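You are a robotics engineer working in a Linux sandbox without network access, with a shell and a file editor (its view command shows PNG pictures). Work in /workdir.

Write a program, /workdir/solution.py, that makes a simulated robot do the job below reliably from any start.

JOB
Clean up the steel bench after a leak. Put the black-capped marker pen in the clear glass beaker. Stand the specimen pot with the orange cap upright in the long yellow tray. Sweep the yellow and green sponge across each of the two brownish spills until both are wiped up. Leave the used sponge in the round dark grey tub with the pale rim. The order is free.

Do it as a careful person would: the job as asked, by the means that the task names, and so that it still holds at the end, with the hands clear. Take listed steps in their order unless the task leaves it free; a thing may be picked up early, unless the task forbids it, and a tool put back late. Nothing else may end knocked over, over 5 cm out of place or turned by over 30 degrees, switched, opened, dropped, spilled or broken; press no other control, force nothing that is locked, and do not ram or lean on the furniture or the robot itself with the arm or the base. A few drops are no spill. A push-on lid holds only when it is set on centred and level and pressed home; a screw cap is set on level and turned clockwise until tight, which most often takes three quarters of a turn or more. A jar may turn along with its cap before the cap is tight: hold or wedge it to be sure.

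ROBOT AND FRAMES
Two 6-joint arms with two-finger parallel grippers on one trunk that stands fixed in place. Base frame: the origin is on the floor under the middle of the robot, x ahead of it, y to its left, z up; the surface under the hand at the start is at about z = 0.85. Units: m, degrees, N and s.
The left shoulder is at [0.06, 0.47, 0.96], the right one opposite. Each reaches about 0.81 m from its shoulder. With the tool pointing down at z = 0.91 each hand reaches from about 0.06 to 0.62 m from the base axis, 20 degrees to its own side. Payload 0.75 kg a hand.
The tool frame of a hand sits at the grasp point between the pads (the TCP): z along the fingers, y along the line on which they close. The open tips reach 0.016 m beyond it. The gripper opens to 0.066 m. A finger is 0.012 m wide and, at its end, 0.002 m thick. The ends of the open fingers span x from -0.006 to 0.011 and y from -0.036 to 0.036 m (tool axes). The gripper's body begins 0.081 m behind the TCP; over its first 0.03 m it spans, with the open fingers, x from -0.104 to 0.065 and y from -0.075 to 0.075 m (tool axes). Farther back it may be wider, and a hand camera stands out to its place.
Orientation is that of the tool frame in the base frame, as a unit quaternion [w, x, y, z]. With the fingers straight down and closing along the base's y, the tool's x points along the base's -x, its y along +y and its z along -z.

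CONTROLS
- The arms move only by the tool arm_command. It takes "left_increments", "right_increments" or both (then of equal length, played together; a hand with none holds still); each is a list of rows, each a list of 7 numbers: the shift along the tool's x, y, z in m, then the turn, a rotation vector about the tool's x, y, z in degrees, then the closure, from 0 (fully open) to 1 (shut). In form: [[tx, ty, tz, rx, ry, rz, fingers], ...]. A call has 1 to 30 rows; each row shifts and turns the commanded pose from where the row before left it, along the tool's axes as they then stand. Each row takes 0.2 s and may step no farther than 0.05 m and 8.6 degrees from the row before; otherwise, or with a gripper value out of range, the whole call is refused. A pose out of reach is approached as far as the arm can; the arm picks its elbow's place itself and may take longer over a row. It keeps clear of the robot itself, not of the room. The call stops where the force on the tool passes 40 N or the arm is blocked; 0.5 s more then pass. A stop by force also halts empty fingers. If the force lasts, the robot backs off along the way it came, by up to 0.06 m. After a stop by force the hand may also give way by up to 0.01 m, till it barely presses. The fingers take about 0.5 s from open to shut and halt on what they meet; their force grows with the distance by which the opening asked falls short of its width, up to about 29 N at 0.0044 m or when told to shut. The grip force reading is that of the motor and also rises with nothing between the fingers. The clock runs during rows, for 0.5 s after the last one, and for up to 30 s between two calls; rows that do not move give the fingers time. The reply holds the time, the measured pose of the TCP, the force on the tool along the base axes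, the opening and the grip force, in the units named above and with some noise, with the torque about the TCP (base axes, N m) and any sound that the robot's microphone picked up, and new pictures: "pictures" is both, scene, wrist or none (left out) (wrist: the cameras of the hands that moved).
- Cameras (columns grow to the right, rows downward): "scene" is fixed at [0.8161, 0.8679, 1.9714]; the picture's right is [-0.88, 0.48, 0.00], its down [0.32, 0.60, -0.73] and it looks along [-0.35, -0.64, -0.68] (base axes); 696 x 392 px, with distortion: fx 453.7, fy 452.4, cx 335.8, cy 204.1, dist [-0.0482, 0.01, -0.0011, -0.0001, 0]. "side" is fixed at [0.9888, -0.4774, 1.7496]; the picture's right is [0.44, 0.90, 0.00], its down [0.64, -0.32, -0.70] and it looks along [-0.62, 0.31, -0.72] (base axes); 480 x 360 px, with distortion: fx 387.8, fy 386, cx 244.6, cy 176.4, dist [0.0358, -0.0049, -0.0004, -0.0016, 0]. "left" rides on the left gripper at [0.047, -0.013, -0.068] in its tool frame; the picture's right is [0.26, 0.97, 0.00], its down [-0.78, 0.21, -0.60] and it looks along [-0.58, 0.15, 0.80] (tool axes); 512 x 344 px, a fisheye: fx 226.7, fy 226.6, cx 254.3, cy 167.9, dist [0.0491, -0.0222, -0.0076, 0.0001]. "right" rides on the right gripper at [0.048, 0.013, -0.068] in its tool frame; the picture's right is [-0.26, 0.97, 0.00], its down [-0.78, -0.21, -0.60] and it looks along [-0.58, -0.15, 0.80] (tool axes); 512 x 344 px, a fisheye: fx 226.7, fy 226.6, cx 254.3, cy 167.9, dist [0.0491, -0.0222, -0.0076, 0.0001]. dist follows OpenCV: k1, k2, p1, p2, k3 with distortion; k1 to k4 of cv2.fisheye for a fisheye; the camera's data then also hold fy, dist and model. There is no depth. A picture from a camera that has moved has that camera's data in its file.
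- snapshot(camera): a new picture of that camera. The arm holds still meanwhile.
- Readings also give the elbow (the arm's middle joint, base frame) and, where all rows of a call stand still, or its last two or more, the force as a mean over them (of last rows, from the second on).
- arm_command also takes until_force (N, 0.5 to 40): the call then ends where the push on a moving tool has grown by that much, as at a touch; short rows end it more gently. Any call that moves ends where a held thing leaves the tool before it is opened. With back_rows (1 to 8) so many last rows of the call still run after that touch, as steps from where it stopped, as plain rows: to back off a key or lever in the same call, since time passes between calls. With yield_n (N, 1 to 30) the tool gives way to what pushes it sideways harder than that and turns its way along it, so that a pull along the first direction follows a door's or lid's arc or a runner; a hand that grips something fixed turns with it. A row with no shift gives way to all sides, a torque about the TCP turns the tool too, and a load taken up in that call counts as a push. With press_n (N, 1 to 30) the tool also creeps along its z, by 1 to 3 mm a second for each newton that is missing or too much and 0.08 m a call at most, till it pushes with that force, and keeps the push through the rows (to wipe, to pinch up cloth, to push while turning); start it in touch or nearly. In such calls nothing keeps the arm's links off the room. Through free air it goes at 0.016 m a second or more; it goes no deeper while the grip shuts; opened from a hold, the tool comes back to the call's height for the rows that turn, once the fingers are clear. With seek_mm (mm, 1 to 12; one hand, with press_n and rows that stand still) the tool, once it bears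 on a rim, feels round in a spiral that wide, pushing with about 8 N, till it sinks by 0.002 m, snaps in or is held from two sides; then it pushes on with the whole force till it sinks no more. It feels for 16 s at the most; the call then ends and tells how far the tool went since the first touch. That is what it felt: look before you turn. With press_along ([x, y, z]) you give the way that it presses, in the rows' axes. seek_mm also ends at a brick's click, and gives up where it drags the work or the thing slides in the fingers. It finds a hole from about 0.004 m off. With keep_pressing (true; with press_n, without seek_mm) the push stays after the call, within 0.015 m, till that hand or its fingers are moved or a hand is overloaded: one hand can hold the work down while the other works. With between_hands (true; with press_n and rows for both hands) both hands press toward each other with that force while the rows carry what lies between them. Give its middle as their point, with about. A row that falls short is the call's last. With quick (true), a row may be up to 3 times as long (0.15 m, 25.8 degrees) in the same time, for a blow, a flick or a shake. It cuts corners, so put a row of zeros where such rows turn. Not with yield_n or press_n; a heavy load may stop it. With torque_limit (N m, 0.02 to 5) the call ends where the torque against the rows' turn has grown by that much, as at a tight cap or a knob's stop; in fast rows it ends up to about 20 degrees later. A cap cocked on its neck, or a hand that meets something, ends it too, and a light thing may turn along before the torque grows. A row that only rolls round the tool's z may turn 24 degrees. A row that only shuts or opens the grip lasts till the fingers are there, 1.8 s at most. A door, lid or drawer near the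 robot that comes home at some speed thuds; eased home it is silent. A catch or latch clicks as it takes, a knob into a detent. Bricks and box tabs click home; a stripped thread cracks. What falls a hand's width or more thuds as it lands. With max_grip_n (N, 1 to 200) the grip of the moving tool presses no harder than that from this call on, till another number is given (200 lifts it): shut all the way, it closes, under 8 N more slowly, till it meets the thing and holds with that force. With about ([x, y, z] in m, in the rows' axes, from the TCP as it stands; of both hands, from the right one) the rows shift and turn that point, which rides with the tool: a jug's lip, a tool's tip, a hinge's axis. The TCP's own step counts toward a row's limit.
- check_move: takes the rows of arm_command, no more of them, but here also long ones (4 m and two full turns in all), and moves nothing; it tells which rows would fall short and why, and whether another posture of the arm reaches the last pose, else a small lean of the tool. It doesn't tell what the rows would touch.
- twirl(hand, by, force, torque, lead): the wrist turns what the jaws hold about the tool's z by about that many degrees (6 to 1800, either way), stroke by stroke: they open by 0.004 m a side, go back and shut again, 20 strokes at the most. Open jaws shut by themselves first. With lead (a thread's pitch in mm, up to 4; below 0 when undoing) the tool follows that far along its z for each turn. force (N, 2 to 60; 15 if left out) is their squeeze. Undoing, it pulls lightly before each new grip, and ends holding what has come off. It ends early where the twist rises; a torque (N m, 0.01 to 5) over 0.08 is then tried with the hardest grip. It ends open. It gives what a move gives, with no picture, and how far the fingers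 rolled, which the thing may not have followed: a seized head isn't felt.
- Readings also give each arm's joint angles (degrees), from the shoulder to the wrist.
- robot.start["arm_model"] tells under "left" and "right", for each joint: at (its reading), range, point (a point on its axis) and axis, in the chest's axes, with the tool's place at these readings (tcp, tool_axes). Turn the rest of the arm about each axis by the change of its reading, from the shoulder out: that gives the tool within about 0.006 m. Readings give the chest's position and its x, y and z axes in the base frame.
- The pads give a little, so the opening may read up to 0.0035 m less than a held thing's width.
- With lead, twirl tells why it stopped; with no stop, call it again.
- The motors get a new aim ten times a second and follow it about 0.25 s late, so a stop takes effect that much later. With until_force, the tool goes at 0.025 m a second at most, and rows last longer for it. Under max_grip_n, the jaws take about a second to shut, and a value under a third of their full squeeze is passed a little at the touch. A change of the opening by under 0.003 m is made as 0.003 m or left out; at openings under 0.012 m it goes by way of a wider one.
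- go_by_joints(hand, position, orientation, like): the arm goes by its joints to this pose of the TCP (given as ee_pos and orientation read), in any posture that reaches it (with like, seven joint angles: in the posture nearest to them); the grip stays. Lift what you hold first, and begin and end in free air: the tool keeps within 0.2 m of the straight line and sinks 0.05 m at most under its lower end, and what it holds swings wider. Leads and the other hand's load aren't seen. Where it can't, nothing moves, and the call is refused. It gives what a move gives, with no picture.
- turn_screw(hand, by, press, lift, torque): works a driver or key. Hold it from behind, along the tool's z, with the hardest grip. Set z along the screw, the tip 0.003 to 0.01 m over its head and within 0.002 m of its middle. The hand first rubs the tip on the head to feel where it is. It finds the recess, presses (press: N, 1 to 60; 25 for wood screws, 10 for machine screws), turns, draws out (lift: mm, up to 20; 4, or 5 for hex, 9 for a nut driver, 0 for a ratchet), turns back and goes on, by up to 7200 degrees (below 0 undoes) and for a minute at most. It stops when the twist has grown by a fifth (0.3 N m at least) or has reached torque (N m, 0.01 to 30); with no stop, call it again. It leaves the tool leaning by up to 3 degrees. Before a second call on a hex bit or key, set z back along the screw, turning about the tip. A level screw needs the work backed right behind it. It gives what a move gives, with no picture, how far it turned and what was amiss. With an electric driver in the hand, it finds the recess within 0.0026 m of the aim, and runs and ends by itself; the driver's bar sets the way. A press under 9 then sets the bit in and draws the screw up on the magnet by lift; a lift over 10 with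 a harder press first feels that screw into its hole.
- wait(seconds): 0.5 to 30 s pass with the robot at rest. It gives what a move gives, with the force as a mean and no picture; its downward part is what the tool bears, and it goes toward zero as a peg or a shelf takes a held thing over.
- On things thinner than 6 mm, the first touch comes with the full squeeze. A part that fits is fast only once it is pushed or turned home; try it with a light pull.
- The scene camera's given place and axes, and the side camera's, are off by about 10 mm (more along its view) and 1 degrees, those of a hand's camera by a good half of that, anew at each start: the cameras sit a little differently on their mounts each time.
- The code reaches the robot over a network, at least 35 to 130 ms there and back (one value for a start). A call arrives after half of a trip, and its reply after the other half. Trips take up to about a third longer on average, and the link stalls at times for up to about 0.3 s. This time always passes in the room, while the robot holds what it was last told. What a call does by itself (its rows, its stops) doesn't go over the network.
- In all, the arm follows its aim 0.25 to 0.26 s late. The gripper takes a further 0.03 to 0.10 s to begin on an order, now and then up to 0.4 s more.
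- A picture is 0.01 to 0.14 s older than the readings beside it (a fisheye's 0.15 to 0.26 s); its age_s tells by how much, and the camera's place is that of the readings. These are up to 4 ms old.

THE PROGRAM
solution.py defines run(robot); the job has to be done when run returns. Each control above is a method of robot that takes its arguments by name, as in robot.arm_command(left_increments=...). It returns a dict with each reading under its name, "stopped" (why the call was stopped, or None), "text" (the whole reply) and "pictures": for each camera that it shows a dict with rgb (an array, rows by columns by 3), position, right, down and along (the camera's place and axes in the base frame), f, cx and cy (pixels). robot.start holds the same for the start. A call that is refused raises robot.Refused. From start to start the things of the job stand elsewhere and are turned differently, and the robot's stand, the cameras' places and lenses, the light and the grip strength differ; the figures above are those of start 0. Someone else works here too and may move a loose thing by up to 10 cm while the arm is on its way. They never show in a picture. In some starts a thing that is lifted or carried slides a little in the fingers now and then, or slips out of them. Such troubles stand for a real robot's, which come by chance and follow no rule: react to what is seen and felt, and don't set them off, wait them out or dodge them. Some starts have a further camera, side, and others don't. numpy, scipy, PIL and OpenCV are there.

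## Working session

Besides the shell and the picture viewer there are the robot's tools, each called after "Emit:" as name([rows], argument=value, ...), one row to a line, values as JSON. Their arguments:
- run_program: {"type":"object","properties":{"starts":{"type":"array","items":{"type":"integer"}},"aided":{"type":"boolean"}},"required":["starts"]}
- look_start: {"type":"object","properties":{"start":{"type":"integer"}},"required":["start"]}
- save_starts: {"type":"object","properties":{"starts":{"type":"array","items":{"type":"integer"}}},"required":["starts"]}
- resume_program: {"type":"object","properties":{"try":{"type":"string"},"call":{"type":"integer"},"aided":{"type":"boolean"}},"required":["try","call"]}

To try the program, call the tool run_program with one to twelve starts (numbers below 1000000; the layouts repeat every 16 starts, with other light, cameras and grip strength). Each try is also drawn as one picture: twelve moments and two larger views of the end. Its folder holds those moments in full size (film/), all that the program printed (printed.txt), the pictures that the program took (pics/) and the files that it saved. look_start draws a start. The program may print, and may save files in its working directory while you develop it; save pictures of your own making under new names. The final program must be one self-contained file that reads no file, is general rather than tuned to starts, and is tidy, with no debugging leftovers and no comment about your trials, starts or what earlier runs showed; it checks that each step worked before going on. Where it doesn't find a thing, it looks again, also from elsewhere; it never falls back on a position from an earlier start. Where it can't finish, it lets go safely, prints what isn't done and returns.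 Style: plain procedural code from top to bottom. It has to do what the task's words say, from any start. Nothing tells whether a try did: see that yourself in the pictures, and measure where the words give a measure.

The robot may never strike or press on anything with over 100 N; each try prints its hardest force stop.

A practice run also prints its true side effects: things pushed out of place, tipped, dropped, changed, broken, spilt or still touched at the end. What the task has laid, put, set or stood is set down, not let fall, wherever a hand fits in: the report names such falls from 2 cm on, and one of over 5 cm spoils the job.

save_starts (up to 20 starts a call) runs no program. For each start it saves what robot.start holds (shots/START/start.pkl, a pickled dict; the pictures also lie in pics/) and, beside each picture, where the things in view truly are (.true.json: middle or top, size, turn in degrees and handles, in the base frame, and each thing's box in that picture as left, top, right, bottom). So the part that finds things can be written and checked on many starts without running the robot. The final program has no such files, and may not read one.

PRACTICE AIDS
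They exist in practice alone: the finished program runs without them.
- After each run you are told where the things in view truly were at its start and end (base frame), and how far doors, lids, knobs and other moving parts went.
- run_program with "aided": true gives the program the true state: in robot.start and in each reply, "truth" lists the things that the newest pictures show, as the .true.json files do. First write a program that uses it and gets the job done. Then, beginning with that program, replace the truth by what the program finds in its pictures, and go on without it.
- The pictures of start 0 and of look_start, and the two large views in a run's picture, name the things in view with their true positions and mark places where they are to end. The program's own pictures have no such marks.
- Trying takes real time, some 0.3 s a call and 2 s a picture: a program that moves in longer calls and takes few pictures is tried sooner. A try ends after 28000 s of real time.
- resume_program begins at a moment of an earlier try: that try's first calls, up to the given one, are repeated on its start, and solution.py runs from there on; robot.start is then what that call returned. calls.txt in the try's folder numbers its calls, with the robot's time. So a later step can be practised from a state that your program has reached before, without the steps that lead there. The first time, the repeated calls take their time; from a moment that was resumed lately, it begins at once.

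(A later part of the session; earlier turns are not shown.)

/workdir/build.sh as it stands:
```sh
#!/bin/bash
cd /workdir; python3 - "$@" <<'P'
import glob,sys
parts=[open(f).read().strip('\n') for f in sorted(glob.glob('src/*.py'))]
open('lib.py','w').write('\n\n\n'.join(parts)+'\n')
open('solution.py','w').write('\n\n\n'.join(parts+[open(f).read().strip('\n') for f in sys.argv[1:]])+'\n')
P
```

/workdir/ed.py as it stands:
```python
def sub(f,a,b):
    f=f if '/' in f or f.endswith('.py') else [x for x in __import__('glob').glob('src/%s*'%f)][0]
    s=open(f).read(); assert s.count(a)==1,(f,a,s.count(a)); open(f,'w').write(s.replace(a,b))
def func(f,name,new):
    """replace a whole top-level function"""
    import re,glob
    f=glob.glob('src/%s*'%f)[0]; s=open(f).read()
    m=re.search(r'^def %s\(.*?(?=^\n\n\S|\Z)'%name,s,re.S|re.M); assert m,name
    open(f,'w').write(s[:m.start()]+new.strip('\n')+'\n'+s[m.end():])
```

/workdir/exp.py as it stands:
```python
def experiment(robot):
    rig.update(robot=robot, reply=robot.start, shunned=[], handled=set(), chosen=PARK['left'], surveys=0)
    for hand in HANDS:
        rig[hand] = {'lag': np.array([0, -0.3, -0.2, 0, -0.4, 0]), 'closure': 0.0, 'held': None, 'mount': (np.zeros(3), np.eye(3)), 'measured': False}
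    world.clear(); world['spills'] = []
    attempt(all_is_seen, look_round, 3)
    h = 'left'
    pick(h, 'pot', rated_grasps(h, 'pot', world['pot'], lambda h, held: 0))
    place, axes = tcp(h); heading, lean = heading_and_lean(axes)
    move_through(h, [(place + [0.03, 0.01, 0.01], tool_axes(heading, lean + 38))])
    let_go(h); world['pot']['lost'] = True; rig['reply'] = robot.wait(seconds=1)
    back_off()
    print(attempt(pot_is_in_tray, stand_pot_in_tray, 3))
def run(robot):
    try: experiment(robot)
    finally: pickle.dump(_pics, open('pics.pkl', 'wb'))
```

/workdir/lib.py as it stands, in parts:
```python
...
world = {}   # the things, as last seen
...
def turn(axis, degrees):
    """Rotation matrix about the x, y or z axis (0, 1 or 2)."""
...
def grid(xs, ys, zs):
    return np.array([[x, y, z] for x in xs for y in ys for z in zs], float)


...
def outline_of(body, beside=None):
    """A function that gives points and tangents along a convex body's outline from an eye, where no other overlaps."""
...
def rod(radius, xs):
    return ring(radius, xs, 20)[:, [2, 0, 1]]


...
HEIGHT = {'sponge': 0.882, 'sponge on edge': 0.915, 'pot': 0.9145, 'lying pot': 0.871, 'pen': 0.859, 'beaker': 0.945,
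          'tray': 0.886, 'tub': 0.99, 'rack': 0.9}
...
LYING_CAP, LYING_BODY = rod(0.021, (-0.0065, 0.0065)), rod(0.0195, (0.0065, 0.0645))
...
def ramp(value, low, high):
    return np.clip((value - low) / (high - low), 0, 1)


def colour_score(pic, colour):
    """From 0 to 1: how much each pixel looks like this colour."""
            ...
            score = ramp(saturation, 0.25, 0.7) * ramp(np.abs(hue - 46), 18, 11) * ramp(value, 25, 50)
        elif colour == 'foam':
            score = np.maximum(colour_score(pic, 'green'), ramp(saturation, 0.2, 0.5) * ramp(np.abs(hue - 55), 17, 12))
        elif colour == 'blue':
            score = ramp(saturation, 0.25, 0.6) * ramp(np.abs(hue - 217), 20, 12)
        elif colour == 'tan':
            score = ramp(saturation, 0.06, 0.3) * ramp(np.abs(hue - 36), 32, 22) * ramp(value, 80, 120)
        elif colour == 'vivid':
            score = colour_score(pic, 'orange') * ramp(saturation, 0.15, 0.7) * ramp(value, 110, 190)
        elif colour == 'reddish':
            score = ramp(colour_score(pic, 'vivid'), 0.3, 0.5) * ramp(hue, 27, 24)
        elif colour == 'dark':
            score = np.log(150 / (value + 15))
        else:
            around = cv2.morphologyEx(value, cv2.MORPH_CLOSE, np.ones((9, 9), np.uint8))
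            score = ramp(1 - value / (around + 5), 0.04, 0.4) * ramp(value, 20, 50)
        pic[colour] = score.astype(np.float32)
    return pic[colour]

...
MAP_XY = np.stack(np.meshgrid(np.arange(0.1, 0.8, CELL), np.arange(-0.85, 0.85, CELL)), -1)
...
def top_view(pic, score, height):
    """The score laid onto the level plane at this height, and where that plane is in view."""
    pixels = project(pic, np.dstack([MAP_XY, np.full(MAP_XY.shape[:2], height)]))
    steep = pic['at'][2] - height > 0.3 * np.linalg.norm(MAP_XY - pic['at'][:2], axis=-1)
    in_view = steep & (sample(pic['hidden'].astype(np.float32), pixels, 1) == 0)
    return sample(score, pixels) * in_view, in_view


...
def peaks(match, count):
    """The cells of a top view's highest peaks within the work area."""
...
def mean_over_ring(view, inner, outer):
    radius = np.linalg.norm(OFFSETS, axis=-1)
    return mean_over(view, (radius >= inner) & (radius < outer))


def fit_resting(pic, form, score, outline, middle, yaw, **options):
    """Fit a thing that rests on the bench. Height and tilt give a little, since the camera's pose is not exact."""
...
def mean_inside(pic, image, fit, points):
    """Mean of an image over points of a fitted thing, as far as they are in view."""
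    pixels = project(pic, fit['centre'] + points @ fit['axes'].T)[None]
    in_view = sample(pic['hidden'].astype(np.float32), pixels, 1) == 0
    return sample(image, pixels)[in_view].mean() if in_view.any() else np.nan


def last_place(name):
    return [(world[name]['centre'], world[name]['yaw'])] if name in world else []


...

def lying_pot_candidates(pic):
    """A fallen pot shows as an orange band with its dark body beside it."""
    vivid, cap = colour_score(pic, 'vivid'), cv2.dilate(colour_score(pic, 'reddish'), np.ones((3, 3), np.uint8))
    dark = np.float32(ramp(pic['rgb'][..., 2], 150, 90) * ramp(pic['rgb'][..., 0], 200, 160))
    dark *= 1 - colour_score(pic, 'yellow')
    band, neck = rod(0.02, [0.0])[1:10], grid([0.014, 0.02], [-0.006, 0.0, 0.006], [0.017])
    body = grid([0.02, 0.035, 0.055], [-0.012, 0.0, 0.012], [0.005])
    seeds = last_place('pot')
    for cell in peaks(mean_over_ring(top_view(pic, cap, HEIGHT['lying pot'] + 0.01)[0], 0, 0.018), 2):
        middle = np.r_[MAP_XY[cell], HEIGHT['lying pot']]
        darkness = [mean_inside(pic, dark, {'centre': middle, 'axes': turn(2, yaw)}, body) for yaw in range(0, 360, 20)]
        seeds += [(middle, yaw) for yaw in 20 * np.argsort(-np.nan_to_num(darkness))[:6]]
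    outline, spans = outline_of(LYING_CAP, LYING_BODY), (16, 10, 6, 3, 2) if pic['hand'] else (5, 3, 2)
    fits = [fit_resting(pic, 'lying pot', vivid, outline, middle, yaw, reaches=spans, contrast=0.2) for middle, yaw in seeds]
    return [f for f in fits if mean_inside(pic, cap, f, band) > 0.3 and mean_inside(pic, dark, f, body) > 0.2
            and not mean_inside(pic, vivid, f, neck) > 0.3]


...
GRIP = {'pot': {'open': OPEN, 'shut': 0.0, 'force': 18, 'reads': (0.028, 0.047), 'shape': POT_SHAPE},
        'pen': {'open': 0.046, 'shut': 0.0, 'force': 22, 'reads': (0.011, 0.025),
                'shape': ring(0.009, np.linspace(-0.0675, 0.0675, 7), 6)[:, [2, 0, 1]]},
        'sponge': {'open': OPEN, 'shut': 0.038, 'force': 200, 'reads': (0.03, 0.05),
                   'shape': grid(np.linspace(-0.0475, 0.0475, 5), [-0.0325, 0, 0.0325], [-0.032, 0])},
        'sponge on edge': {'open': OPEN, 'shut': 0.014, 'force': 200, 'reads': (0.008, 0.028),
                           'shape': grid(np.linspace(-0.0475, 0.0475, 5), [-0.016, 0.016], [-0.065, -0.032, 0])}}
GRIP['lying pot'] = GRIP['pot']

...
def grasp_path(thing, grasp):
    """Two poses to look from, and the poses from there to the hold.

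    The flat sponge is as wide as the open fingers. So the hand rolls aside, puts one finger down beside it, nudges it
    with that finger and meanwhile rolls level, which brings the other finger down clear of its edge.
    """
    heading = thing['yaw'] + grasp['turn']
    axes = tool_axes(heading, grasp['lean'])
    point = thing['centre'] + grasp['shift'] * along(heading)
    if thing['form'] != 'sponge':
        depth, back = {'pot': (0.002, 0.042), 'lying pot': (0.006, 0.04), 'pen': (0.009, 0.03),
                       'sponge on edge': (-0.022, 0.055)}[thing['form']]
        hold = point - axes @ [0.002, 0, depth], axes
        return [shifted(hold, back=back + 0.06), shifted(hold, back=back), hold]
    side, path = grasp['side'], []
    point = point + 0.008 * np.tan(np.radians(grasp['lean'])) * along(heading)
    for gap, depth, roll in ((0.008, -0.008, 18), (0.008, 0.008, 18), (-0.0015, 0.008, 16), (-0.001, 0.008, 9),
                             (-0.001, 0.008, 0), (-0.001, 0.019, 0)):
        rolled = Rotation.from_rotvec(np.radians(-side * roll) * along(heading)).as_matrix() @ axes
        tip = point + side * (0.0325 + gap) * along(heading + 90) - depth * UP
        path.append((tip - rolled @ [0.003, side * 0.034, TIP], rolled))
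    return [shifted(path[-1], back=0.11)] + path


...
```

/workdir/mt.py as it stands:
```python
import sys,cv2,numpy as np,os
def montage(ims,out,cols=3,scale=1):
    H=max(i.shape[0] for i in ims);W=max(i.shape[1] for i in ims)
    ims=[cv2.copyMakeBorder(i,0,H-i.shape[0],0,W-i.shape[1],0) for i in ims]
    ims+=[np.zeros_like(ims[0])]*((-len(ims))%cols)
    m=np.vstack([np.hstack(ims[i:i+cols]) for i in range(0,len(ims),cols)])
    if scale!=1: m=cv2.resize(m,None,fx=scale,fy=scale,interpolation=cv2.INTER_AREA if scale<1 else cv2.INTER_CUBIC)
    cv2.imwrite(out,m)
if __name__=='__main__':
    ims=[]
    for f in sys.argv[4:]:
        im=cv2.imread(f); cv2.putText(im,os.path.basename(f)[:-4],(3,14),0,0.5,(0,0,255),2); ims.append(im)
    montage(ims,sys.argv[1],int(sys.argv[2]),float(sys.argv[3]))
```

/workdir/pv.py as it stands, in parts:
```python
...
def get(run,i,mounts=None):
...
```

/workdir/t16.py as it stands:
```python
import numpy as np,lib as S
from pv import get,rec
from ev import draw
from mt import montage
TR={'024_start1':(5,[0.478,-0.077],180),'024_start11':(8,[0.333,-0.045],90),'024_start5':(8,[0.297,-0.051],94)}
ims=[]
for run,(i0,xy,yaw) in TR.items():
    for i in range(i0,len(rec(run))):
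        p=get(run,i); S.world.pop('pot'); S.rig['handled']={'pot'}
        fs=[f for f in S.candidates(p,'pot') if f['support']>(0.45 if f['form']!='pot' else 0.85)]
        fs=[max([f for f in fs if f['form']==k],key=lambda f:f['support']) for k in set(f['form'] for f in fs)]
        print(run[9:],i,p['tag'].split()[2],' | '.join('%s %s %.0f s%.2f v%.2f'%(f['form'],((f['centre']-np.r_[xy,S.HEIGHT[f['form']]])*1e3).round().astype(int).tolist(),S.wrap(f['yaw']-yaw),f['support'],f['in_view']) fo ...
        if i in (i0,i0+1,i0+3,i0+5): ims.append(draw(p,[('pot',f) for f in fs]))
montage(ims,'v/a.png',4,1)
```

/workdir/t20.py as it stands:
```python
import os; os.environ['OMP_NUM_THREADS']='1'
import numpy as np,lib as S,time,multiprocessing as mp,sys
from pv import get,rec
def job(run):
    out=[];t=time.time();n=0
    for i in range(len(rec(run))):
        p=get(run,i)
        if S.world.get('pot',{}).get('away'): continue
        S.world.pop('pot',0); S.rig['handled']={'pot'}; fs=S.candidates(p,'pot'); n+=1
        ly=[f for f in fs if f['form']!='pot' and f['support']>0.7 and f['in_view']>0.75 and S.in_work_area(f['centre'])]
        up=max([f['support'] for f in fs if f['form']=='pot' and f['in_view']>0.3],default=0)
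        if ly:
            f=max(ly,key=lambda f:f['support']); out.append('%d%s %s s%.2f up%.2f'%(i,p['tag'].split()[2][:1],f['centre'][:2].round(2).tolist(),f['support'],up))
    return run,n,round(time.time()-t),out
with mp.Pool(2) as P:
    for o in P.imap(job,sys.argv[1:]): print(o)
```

View /workdir/v/a.png

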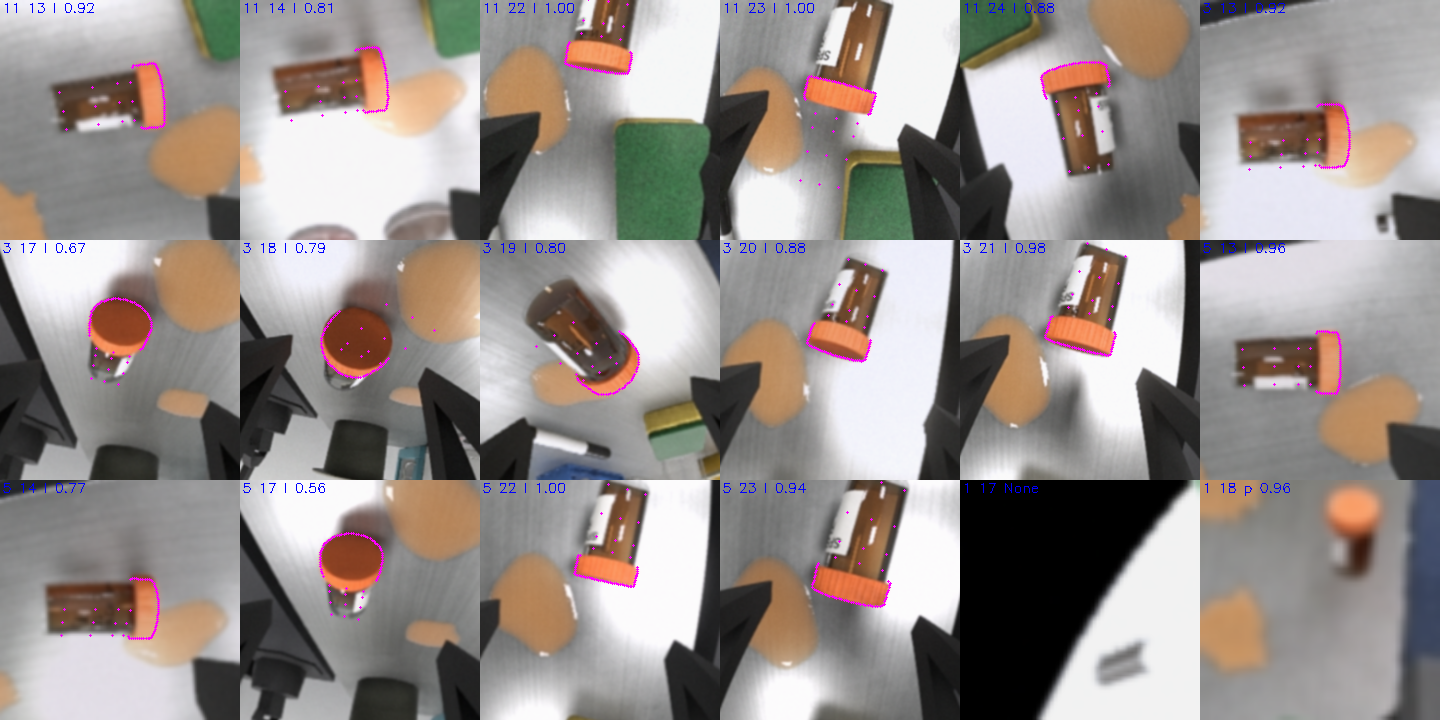

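```bash
cd /workdir && python3 - <<'E'
from ed import *
func('60','lying_pot_candidates','''
def lying_pot_candidates(pic):
    """A fallen pot shows as an orange band with its brown body beside it."""
    vivid, cap = colour_score(pic, 'vivid'), cv2.dilate(colour_score(pic, 'reddish'), np.ones((3, 3), np.uint8))
    brown = np.float32(ramp(pic['rgb'][..., 2], 105, 70)) * (1 - colour_score(pic, 'yellow')) * (1 - vivid)
    band, neck = rod(0.02, [0.0])[1:10], grid([0.014, 0.02], [-0.006, 0.0, 0.006], [0.017])
    body = grid([0.02, 0.035, 0.055], [-0.012, 0.0, 0.012], [0.01])
    seeds = last_place('pot')
    for cell in peaks(mean_over_ring(top_view(pic, cap, HEIGHT['lying pot'] + 0.01)[0], 0, 0.018), 2):
        middle = np.r_[MAP_XY[cell], HEIGHT['lying pot']]
        shares = [mean_inside(pic, brown, {'centre': middle, 'axes': turn(2, yaw)}, body) for yaw in range(0, 360, 20)]
        seeds += [(middle, yaw) for yaw in 20 * np.argsort(-np.nan_to_num(shares))[:6]]
    outline, spans = outline_of(LYING_CAP, LYING_BODY), (16, 10, 6, 3, 2) if pic['hand'] else (5, 3, 2)
    fits = [fit_resting(pic, 'lying pot', vivid, outline, middle, yaw, reaches=spans, contrast=0.2) for middle, yaw in seeds]
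    return [f for f in fits if mean_inside(pic, cap, f, band) > 0.3 and mean_inside(pic, brown, f, body) > 0.12
            and not mean_inside(pic, vivid, f, neck) > 0.3]
''')
sub('60',"""            score = colour_score(pic, 'orange') * ramp(saturation, 0.15, 0.7) * ramp(value, 110, 190)
""","""            score = colour_score(pic, 'orange') * ramp(saturation, 0.15, 0.7) * ramp(value, 110, 190)
            score = np.maximum(score, ramp(saturation, 0.55, 0.7) * ramp(hue, 20, 17) * ramp(value, 70, 100))
""")
E
./build.sh debug.py exp.py; python3 t21.py; python3 t16.py | sed 's/pot \[[^]]*\]/pot/g; s/ v1.00//g' | cut -c1-70 | paste - - -;python3 t21.py >/dev/null; grep -n "" runs/025_start3/calls.txt | sed -n 84,94p | cut -c1-260; ls runs/025_start3/film
```

```text
025_start11 13 [('l', -93, 0.92), ('l', -93, 0.92), ('l', -93, 0.92), ('l', -93, 0.92), ('l', -93, 0.9), ('l', -93, 0.9), ('p', 91, 0.7)]
025_start11 14 [('l', -93, 0.81), ('l', -93, 0.81), ('l', -92, 0.81), ('l', -94, 0.81), ('l', -93, 0.81), ('p', -23, 0.8), ('l', -94, 0.79)]
025_start11 22 [('l', -90, 1.0), ('l', -90, 1.0), ('l', -90, 1.0), ('l', -90, 1.0), ('l', -90, 1.0), ('l', -90, 0.98), ('p', 88, 0.81)]
025_start11 23 [('l', -93, 0.46), ('p', -5, 0.29), ('p', 0, 0.0)]
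025_start11 24 [('l', -94, 0.88), ('l', -94, 0.88), ('l', -94, 0.88), ('l', -94, 0.88), ('l', 85, 0.77), ('l', 85, 0.73), ('l', 85, 0.69)]
025_start3 13 [('l', -103, 0.92), ('l', -103, 0.92), ('l', -104, 0.92), ('l', -104, 0.92), ('l', -103, 0.92), ('l', -104, 0.89), ('p', 4, 0.78)]
025_start3 17 [('l', -101, 1.0), ('l', -100, 1.0), ('l', -101, 1.0), ('l', -103, 1.0), ('l', -101, 1.0), ('l', -102, 1.0), ('l', -101, 1.0)]
025_start3 18 [('l', -103, 0.72), ('l', 156, 0.15), ('l', -166, 0.09)]
025_start3 19 [('l', -97, 0.84), ('l', -96, 0.82), ('l', -98, 0.82), ('l', -98, 0.82), ('l', -99, 0.82), ('l', -97, 0.82), ('l', -98, 0.82)]
025_start3 20 [('l', -101, 1.0), ('l', -101, 0.98), ('l', -100, 0.98), ('l', -100, 0.98), ('l', -101, 0.98), ('l', -101, 0.96), ('l', -101, 0.96)]
025_start3 21 [('l', -100, 0.98), ('l', -100, 0.98), ('l', -100, 0.96), ('l', -100, 0.96), ('l', -100, 0.96), ('l', -100, 0.96), ('l', -100, 0.94)]
025_start5 13 [('l', -102, 0.96), ('l', -102, 0.96), ('l', -102, 0.96), ('l', -102, 0.96), ('l', -102, 0.96), ('l', -102, 0.96), ('p', 49, 0.59)]
025_start5 14 [('l', -104, 0.73), ('l', -102, 0.72), ('l', -104, 0.71), ('l', -106, 0.71), ('l', -102, 0.7), ('l', -106, 0.69), ('l', -107, 0.69)]
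025_start5 17 [('l', -96, 1.0), ('l', -96, 1.0), ('l', -97, 1.0), ('l', -97, 1.0), ('l', -96, 1.0), ('l', -115, 0.86), ('p', 84, 0.21)]
025_start5 22 [('l', -97, 1.0), ('l', -97, 0.98), ('l', -97, 0.98), ('l', -97, 0.98), ('l', -97, 0.98), ('l', -97, 0.98), ('l', -96, 0.5)]
025_start5 23 [('l', -97, 0.94), ('l', -97, 0.94), ('l', -98, 0.92), ('l', -98, 0.92), ('p', 3, 0.18)]
025_start1 17 []
025_start1 18 [('p', 10, 0.96), ('p', 98, 0.93), ('p', 0, 0.54), ('p', 0, 0.51), ('p', 98, 0.5), ('p', 108, 0.46), ('p', 51, 0.31)]
1 5 left lying pot -6 s0.85	1 6 left lying pot -2 s0.87	1 7 left lying pot -7 s0.89
1 8 left lying pot -8 s0.87	1 9 left lying pot -3 s0.88	1 10 right pot -161 s1.00 v0.54
1 11 right lying pot -2 s0.83	1 12 right lying pot 0 s0.85	1 13 scene lying pot -3 s0.88
1 14 side pot 24 s0.96 | lying pot -6 s1.00	11 8 left lying pot 4 s0.92	11 9 left lying pot 5 s0.96
11 10 left lying pot 3 s0.82	11 11 left lying pot -0 s0.86	11 12 left lying pot 3 s0.82
11 13 left lying pot 2 s0.88	11 14 left lying pot 6 s0.88	11 15 left lying pot 4 s0.90
11 16 left lying pot 5 s0.84	11 17 left lying pot 5 s0.90	11 18 left lying pot 6 s0.90
11 19 left lying pot 4 s0.94	11 20 right pot -10 s0.99	11 21 right lying pot 4 s0.89
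11 22 right lying pot 25 s0.96 v0.53	11 23 scene lying pot 0 s1.00	11 24 side lying pot -4 s0.98
5 8 left lying pot 1 s0.83	5 9 left lying pot 4 s0.92	5 10 left lying pot 7 s0.77
5 11 left lying pot 2 s0.86	5 12 left lying pot 3 s0.78	5 13 left lying pot 4 s0.86
5 14 left lying pot -0 s0.86	5 15 left lying pot 1 s0.90	5 16 left lying pot 2 s0.86
5 17 left lying pot 4 s0.87	5 18 left lying pot 5 s0.88	5 19 left lying pot 4 s0.90
5 20 right pot -31 s0.94 | lying pot -0 s1.00	5 21 right lying pot -2 s1.00	5 22 right 
5 23 scene lying pot 2 s1.00	5 24 side pot 40 s1.00 | lying pot 9 s1.00	
84:84 154.4 s arm_command
85:85 155.2 s arm_command
86:86 156.1 s arm_command
87:87 157.2 s wait
88:88 157.3 s snapshot
89:89 160.1 s arm_command
90:90 162.1 s arm_command
91:91 164.0 s arm_command
92:92 164.8 s arm_command
93:93 166.4 s arm_command
94:94 168.2 s arm_command
00_0s.png
01_11s.png
02_31s.png
03_53s.png
04_69s.png
05_81s.png
06_98s.png
07_104s.png
08_129s.png
09_150s.png
10_185s.png
11_189s.png
```

View /workdir/v/a.png

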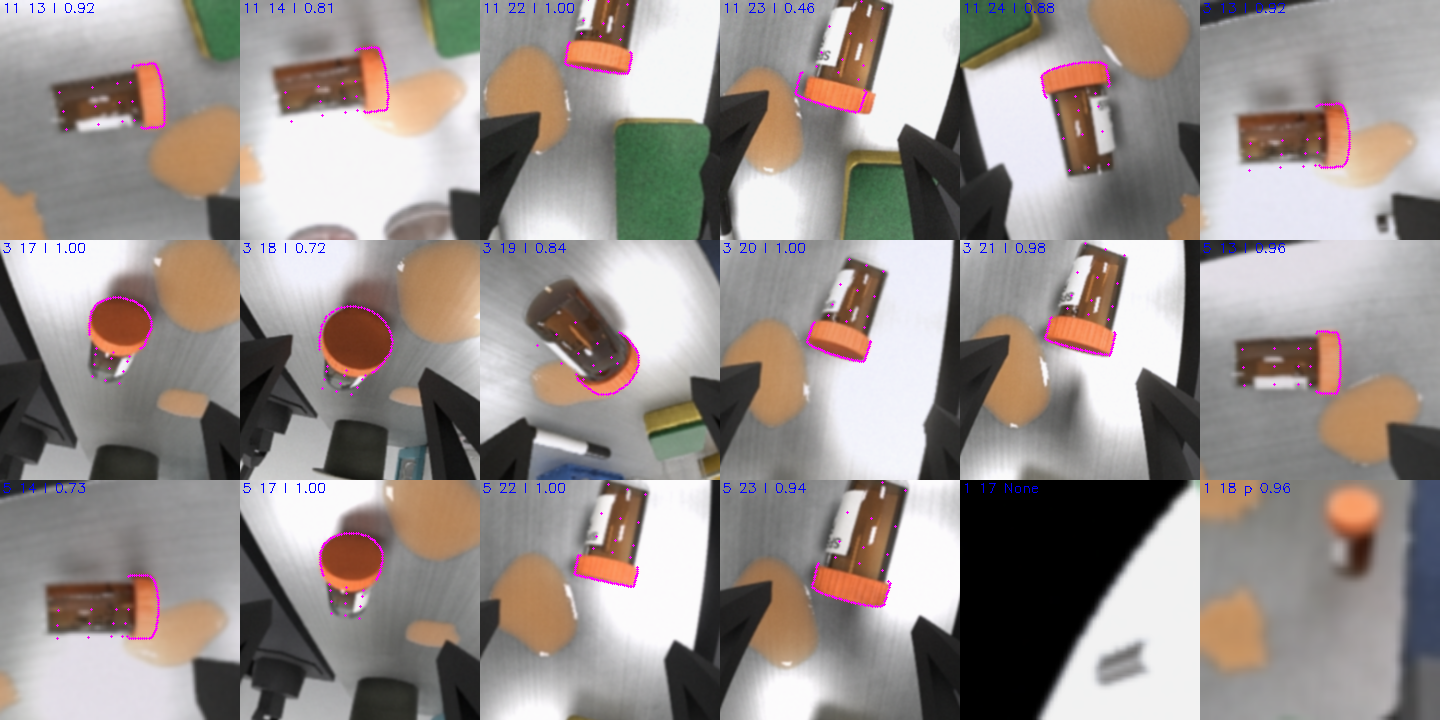

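```bash
cd /workdir && cat > t22.py <<'E'
import numpy as np,lib as S,cv2
from pv import get,rec
for run,i in (('025_start11',23),('025_start3',18)):
    p=get(run,i); w=S.world['pot']
    vivid=S.colour_score(p,'vivid')
    for spans in ((16,10,6,3,2),(8,5,3,2),(25,16,10,6,3,2)):
        f=S.fit_resting(p,'lying pot',vivid,S.outline_of(S.LYING_CAP,S.LYING_BODY),w['centre'],w['yaw'],reaches=spans,contrast=0.2)
        cap=cv2.dilate(S.colour_score(p, 'reddish'), np.ones((3, 3), np.uint8))
        brown = np.float32(S.ramp(p['rgb'][..., 2], 105, 70)) * (1 - S.colour_score(p, 'yellow')) * (1 - vivid)
        band, neck = S.rod(0.02, [0.0])[1:10], S.grid([0.014, 0.02], [-0.006, 0.0, 0.006], [0.017])
        body = S.grid([0.02, 0.035, 0.055], [-0.012, 0.0, 0.012], [0.01])
        print(f['centre'],w['centre'],round(f['yaw']),f['support'],S.mean_inside(p,cap,f,band),S.mean_inside(p,brown,f,body),S.mean_inside(p,vivid,f,neck))
E
python3 t22.py
```

```text
[ 0.2974 -0.0316  0.8751] [ 0.2977 -0.0314  0.8757] -91 0.9807692307692307 1.0 0.62784916 0.36360618
[ 0.2974 -0.0317  0.8752] [ 0.2977 -0.0314  0.8757] -91 1.0 1.0 0.6289316 0.36322537
[ 0.2974 -0.0316  0.8752] [ 0.2977 -0.0314  0.8757] -91 0.9807692307692307 1.0 0.6274994 0.36376667
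[ 0.2967 -0.0198  0.8659] [ 0.2976 -0.0183  0.8638] -101 1.0 1.0 0.20592521 0.3212767
[ 0.2967 -0.0199  0.8658] [ 0.2976 -0.0183  0.8638] -101 0.9827586206896551 1.0 0.20609012 0.3280141
[ 0.2967 -0.0198  0.8659] [ 0.2976 -0.0183  0.8638] -102 1.0 1.0 0.19453098 0.32517713
```

```bash
cd /workdir && python3 - <<'E'
from ed import *
sub('60',"mean_inside(pic, vivid, f, neck) > 0.3","mean_inside(pic, vivid, f, neck) > 0.6")
sub('80',"GRIP['lying pot'] = GRIP['pot']","GRIP['lying pot'] = dict(GRIP['pot'], force=25)")
sub('80',"'lying pot': (0.006, 0.04)","'lying pot': (0.003, 0.042)")
E
sed -i 's/stand_pot_in_tray, 3)/stand_pot_in_tray, 4)/' exp.py; ./build.sh debug.py exp.py; timeout 500 python3 t20.py 023_start4 023_start10 023_start11 023_start15 022_start0 022_start3 022_start5 022_start7
```

```text
('023_start4', 67, 22, ['4l [0.39, -0.14] s1.00 up0.97', '26l [0.45, 0.28] s0.96 up0.88', '53s [0.45, 0.33] s0.98 up0.72', '60s [0.45, 0.32] s0.96 up0.71'])
('023_start10', 62, 22, ['0r [0.27, -0.12] s1.00 up0.97', '8s [0.19, -0.09] s1.00 up1.00', '9s [0.24, -0.14] s1.00 up1.00', '25s [0.24, 0.44] s0.98 up0.81', '26s [0.3, 0.37] s0.81 up0.90'])
('023_start11', 56, 21, ['0r [0.25, -0.04] s1.00 up0.92', '8s [0.22, -0.02] s1.00 up0.96', '9s [0.23, -0.08] s1.00 up0.97', '17l [0.29, 0.4] s0.80 up0.89'])
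('023_start15', 58, 18, ['8s [0.28, -0.06] s1.00 up1.00', '9s [0.23, -0.1] s1.00 up1.00'])
('022_start0', 43, 18, ['8s [0.29, -0.19] s0.98 up0.97', '9s [0.27, -0.11] s0.94 up1.00', '16l [0.3, 0.35] s0.89 up0.90', '44l [0.3, 0.36] s0.83 up0.84'])
('022_start3', 54, 21, ['2r [0.57, -0.46] s0.73 up0.75', '9s [0.22, -0.08] s1.00 up1.00', '10l [0.26, -0.08] s0.74 up1.00', '11l [0.26, -0.08] s0.89 up0.97', '21s [0.29, 0.52] s1.00 up0.90'])
('022_start5', 52, 18, ['0r [0.27, -0.08] s1.00 up0.99', '8s [0.24, -0.08] s0.98 up1.00', '9s [0.26, -0.06] s1.00 up1.00', '11l [0.26, -0.09] s0.75 up0.97', '16l [0.3, 0.4] s0.72 up0.78'])
('022_start7', 118, 30, ['1r [0.69, 0.23] s0.76 up1.00', '8s [0.34, -0.23] s1.00 up1.00', '9s [0.32, -0.17] s1.00 up0.90'])
```

Emit:
run_program(starts=[11,3,7,12], aided=true)

```text
start 11: the program ran to its end; ended at 214 s after 141 calls; force stops 0; side effects: sponge was laid on the spill, not wiped over it; picture: runs/026_start11/film.png
truly, at the start (base frame, m): marker pen middle [0.38, 0.13, 0.859], turned -88.0 degrees; lab beaker middle [0.384, 0.421, 0.897], turned -174.0 degrees; specimen pot middle [0.255, -0.08, 0.884], turned 90.0 degrees; drip tray top [0.286, 0.41, 0.854], turned 88.0 degrees; sponge middle [0.242, 0.053, 0.866]; waste tub middle [0.336, -0.535, 0.92], turned 47.0 degrees; tube cap middle [0.517, 0.202, 0.948], turned -99.0 degrees; wire loop middle [0.531, -0.422, 0.96], turned 90.0 degrees; tube cap middle [0.517, 0.238, 0.948], turned -110.0 degrees; wire loop middle [0.531, -0.378, 0.96], turned 90.0 degrees; tube cap middle [0.553, 0.166, 0.948], turned -66.0 degrees; tube cap middle [0.553, 0.238, 0.948], turned -77.0 degrees; tube cap middle [0.553, 0.274, 0.948], turned -88.0 degrees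; incubator switch middle [0.6, -0.65, 1.111], turned to 0.0 degrees (shut 0.0, open 90.0); sample tube middle [0.517, 0.202, 0.903], turned -99.0 degrees; sample tube middle [0.517, 0.238, 0.903], turned -110.0 degrees
truly, at the end (base frame, m): marker pen middle [0.38, 0.13, 0.859], turned -88.0 degrees; lab beaker middle [0.384, 0.421, 0.897], turned -174.0 degrees; specimen pot middle [0.291, 0.4, 0.888], turned 101.0 degrees; drip tray top [0.286, 0.41, 0.854], turned 88.0 degrees; sponge middle [0.242, 0.053, 0.866]; waste tub middle [0.336, -0.535, 0.92], turned 47.0 degrees; pot cap middle [0.291, 0.4, 0.919], turned 101.0 degrees; yellow drip tray middle [0.286, 0.408, 0.871], turned 88.0 degrees; tube cap middle [0.517, 0.238, 0.948], turned -110.0 degrees; white tube rack middle [0.535, 0.41, 0.875], turned -90.0 degrees; sample tube middle [0.517, 0.238, 0.903], turned -110.0 degrees; wire loop middle [0.531, -0.422, 0.96], turned 90.0 degrees; tube cap middle [0.553, 0.274, 0.948], turned -88.0 degrees; tube cap middle [0.517, 0.202, 0.948], turned -99.0 degrees; wire loop middle [0.531, -0.378, 0.96], turned 90.0 degrees; sample tube middle [0.553, 0.274, 0.903], turned -88.0 degrees
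truly, parts that move: incubator switch turns from 0 (shut) to 90 (open) degrees: 0 at the start, 0 to 0 on the way, 0 at the end; turntable disc turns from 0 (shut) to 360 (open) degrees: 0 at the start, 0 to 0 on the way, 0 at the end; incubator door turns from 0 (shut) to 110 (open) degrees: 0 at the start, 0 to 0 on the way, 0 at the end; top bench unit drawer slides from 0 (shut) to 475 (open) mm: 0 at the start, 0 to 0 on the way, 0 at the end
True

start 3: the program ran to its end; ended at 200 s after 134 calls; force stops 0; side effects: sponge was laid on the spill, not wiped over it; picture: runs/026_start3/film.png
truly, at the start (base frame, m): marker pen middle [0.431, 0.082, 0.859], turned 92.0 degrees; lab beaker middle [0.374, 0.286, 0.897], turned -47.0 degrees; specimen pot middle [0.255, -0.08, 0.884], turned 90.0 degrees; drip tray top [0.329, 0.488, 0.854], turned 95.0 degrees; sponge middle [0.327, 0.156, 0.866]; waste tub middle [0.325, -0.476, 0.92], turned 172.0 degrees; wire loop middle [0.531, -0.422, 0.96], turned 90.0 degrees; tube cap middle [0.517, 0.202, 0.948], turned -99.0 degrees; tube cap middle [0.517, 0.238, 0.948], turned -110.0 degrees; wire loop middle [0.531, -0.378, 0.96], turned 90.0 degrees; tube cap middle [0.553, 0.166, 0.948], turned -66.0 degrees; tube cap middle [0.553, 0.238, 0.948], turned -77.0 degrees; tube cap middle [0.553, 0.274, 0.948], turned -88.0 degrees; incubator switch middle [0.6, -0.65, 1.111], turned to 0.0 degrees (shut 0.0, open 90.0); sample tube middle [0.517, 0.202, 0.903], turned -99.0 degrees; sample tube middle [0.517, 0.238, 0.903], turned -110.0 degrees
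truly, at the end (base frame, m): marker pen middle [0.431, 0.082, 0.859], turned 92.0 degrees; lab beaker middle [0.374, 0.286, 0.897], turned -47.0 degrees; specimen pot middle [0.328, 0.491, 0.888], turned -130.0 degrees; drip tray top [0.329, 0.488, 0.854], turned 95.0 degrees; sponge middle [0.327, 0.156, 0.866]; waste tub middle [0.325, -0.476, 0.92], turned 172.0 degrees; pot cap middle [0.328, 0.491, 0.919], turned -130.0 degrees; yellow drip tray middle [0.329, 0.487, 0.871], turned 95.0 degrees; white tube rack middle [0.535, 0.41, 0.875], turned -90.0 degrees; pot cap middle [0.52, 0.68, 0.915], turned -85.0 degrees; tube cap middle [0.553, 0.274, 0.948], turned -88.0 degrees; top bench unit drawer middle [0.457, 0.49, 0.728], slid to 0.0 (shut 0.0, open 0.475); specimen pot middle [0.52, 0.68, 0.884], turned -85.0 degrees; tube cap middle [0.517, 0.238, 0.948], turned -110.0 degrees; wire loop middle [0.531, -0.422, 0.96], turned 90.0 degrees; sample tube middle [0.553, 0.274, 0.903], turned -88.0 degrees
truly, parts that move: incubator switch turns from 0 (shut) to 90 (open) degrees: 0 at the start, 0 to 0 on the way, 0 at the end; turntable disc turns from 0 (shut) to 360 (open) degrees: 0 at the start, 0 to 0 on the way, 0 at the end; top bench unit drawer slides from 0 (shut) to 475 (open) mm: 0 at the start, 0 to 0 on the way, 0 at the end
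True

start 7: the program crashed; ended at 31 s after 30 calls; force stops 0; side effects: sponge was laid on the spill, not wiped over it; picture: runs/026_start7/film.png
truly, at the start (base frame, m): marker pen middle [0.511, 0.071, 0.859], turned -70.0 degrees; lab beaker middle [0.518, 0.272, 0.897], turned -121.0 degrees; specimen pot middle [0.355, -0.18, 0.884], turned 90.0 degrees; drip tray top [0.362, 0.316, 0.854], turned 68.0 degrees; sponge middle [0.396, 0.077, 0.866]; waste tub middle [0.43, -0.472, 0.92], turned 83.0 degrees; pot cap middle [0.355, -0.18, 0.915], turned 90.0 degrees; yellow drip tray middle [0.361, 0.315, 0.871], turned 68.0 degrees; pot cap middle [0.62, 0.58, 0.915], turned -85.0 degrees; specimen pot middle [0.62, 0.58, 0.884], turned -85.0 degrees
truly, at the end (base frame, m): marker pen middle [0.511, 0.071, 0.859], turned -70.0 degrees; lab beaker middle [0.518, 0.272, 0.897], turned -121.0 degrees; specimen pot middle [0.355, -0.18, 0.884], turned 90.0 degrees; drip tray top [0.362, 0.316, 0.854], turned 68.0 degrees; sponge middle [0.396, 0.077, 0.866]; waste tub middle [0.43, -0.472, 0.92], turned 83.0 degrees; yellow drip tray middle [0.361, 0.315, 0.871], turned 68.0 degrees; wire loop middle [0.631, -0.478, 0.96], turned 90.0 degrees; pot cap middle [0.355, -0.18, 0.915], turned 90.0 degrees; wire loop middle [0.631, -0.522, 0.96], turned 90.0 degrees; loop stand middle [0.625, -0.5, 0.872], turned -90.0 degrees; pot cap middle [0.62, 0.58, 0.915], turned -85.0 degrees; specimen pot middle [0.62, 0.58, 0.884], turned -85.0 degrees; turntable disc middle [0.64, -0.34, 0.877], turned to 0.0 degrees (shut 0.0, open 360.0); blue cloth middle [0.443, 0.762, 0.851], its own corners [[0.572, 0.643, 0.851], [0.564, 0.882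, 0.852], [0.322, 0.876, 0.851], [0.33, 0.637, 0.851]], 100% lying open; plate turntable middle [0.64, -0.34, 0.86], turned -90.0 degrees
truly, parts that move: turntable disc turns from 0 (shut) to 360 (open) degrees: 0 at the start, 0 to 0 on the way, 0 at the end; outfeed button slides from 0 (shut) to 3 (open) mm: -0 at the start, -0 to -0 on the way, -0 at the end
Traceback (most recent call last):
  File "solution.py", line 1791, in run
    try: experiment(robot)
         ~~~~~~~~~~^^^^^^^
  File "solution.py", line 1784, in experiment
    pick(h, 'pot', rated_grasps(h, 'pot', world['pot'], lambda h, held: 0))
    ~~~~^^^^^^^^^^^^^^^^^^^^^^^^^^^^^^^^^^^^^^^^^^^^^^^^^^^^^^^^^^^^^^^^^^^
  File "solution.py", line 1734, in g
    if before: before(*a, **k)
               ~~~~~~^^^^^^^^^
  File "solution.py", line 1761, in <lambda>
    _wrap('pick', before=lambda h, n, o: _p('PICK', h, n, _thing(world[n]), '%.1f' % o[0][0]))
                                                                                     ~^^^
IndexError: list index out of range

start 12: the program ran to its end; ended at 211 s after 139 calls; force stops 0; side effects: sponge was laid on the spill, not wiped over it; picture: runs/026_start12/film.png
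truly, at the start (base frame, m): marker pen middle [0.394, 0.204, 0.859], turned 90.0 degrees; lab beaker middle [0.475, 0.27, 0.897], turned 55.0 degrees; specimen pot middle [0.305, -0.03, 0.884], turned 90.0 degrees; drip tray top [0.353, 0.534, 0.854], turned -74.0 degrees; sponge middle [0.314, 0.276, 0.866]; waste tub middle [0.383, -0.422, 0.92], turned 24.0 degrees; pot cap middle [0.305, -0.03, 0.915], turned 90.0 degrees; tube cap middle [0.567, 0.252, 0.948], turned -99.0 degrees; tube cap middle [0.567, 0.288, 0.948], turned -110.0 degrees; wire loop middle [0.581, -0.372, 0.96], turned 90.0 degrees; incubator switch middle [0.65, -0.6, 1.111], turned to 0.0 degrees (shut 0.0, open 90.0); wire loop middle [0.581, -0.328, 0.96], turned 90.0 degrees; tube cap middle [0.603, 0.216, 0.948], turned -66.0 degrees; sample tube middle [0.567, 0.252, 0.903], turned -99.0 degrees; tube cap middle [0.603, 0.288, 0.948], turned -77.0 degrees; sample tube middle [0.567, 0.288, 0.903], turned -110.0 degrees
truly, at the end (base frame, m): marker pen middle [0.394, 0.204, 0.859], turned 90.0 degrees; lab beaker middle [0.475, 0.27, 0.897], turned 55.0 degrees; specimen pot middle [0.353, 0.539, 0.888], turned 135.0 degrees; drip tray top [0.353, 0.534, 0.854], turned -74.0 degrees; sponge middle [0.314, 0.276, 0.866]; waste tub middle [0.383, -0.422, 0.92], turned 24.0 degrees; pot cap middle [0.353, 0.539, 0.919], turned 135.0 degrees; yellow drip tray middle [0.353, 0.535, 0.871], turned -74.0 degrees; white tube rack middle [0.585, 0.46, 0.875], turned -90.0 degrees; pot cap middle [0.57, 0.73, 0.915], turned -85.0 degrees; tube cap middle [0.567, 0.288, 0.948], turned -110.0 degrees; tube cap middle [0.603, 0.324, 0.948], turned -88.0 degrees; specimen pot middle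 [0.57, 0.73, 0.884], turned -85.0 degrees; sample tube middle [0.567, 0.288, 0.903], turned -110.0 degrees; sample tube middle [0.603, 0.324, 0.903], turned -88.0 degrees; tube cap middle [0.603, 0.288, 0.948], turned -77.0 degrees
truly, parts that move: incubator switch turns from 0 (shut) to 90 (open) degrees: 0 at the start, 0 to 0 on the way, 0 at the end; turntable disc turns from 0 (shut) to 360 (open) degrees: 0 at the start, 0 to 0 on the way, 0 at the end; incubator door turns from 0 (shut) to 110 (open) degrees: 0 at the start, 0 to 0 on the way, 0 at the end
True
```

```bash
cd /workdir && ./build.sh debug.py
```

```text
(no output)
```

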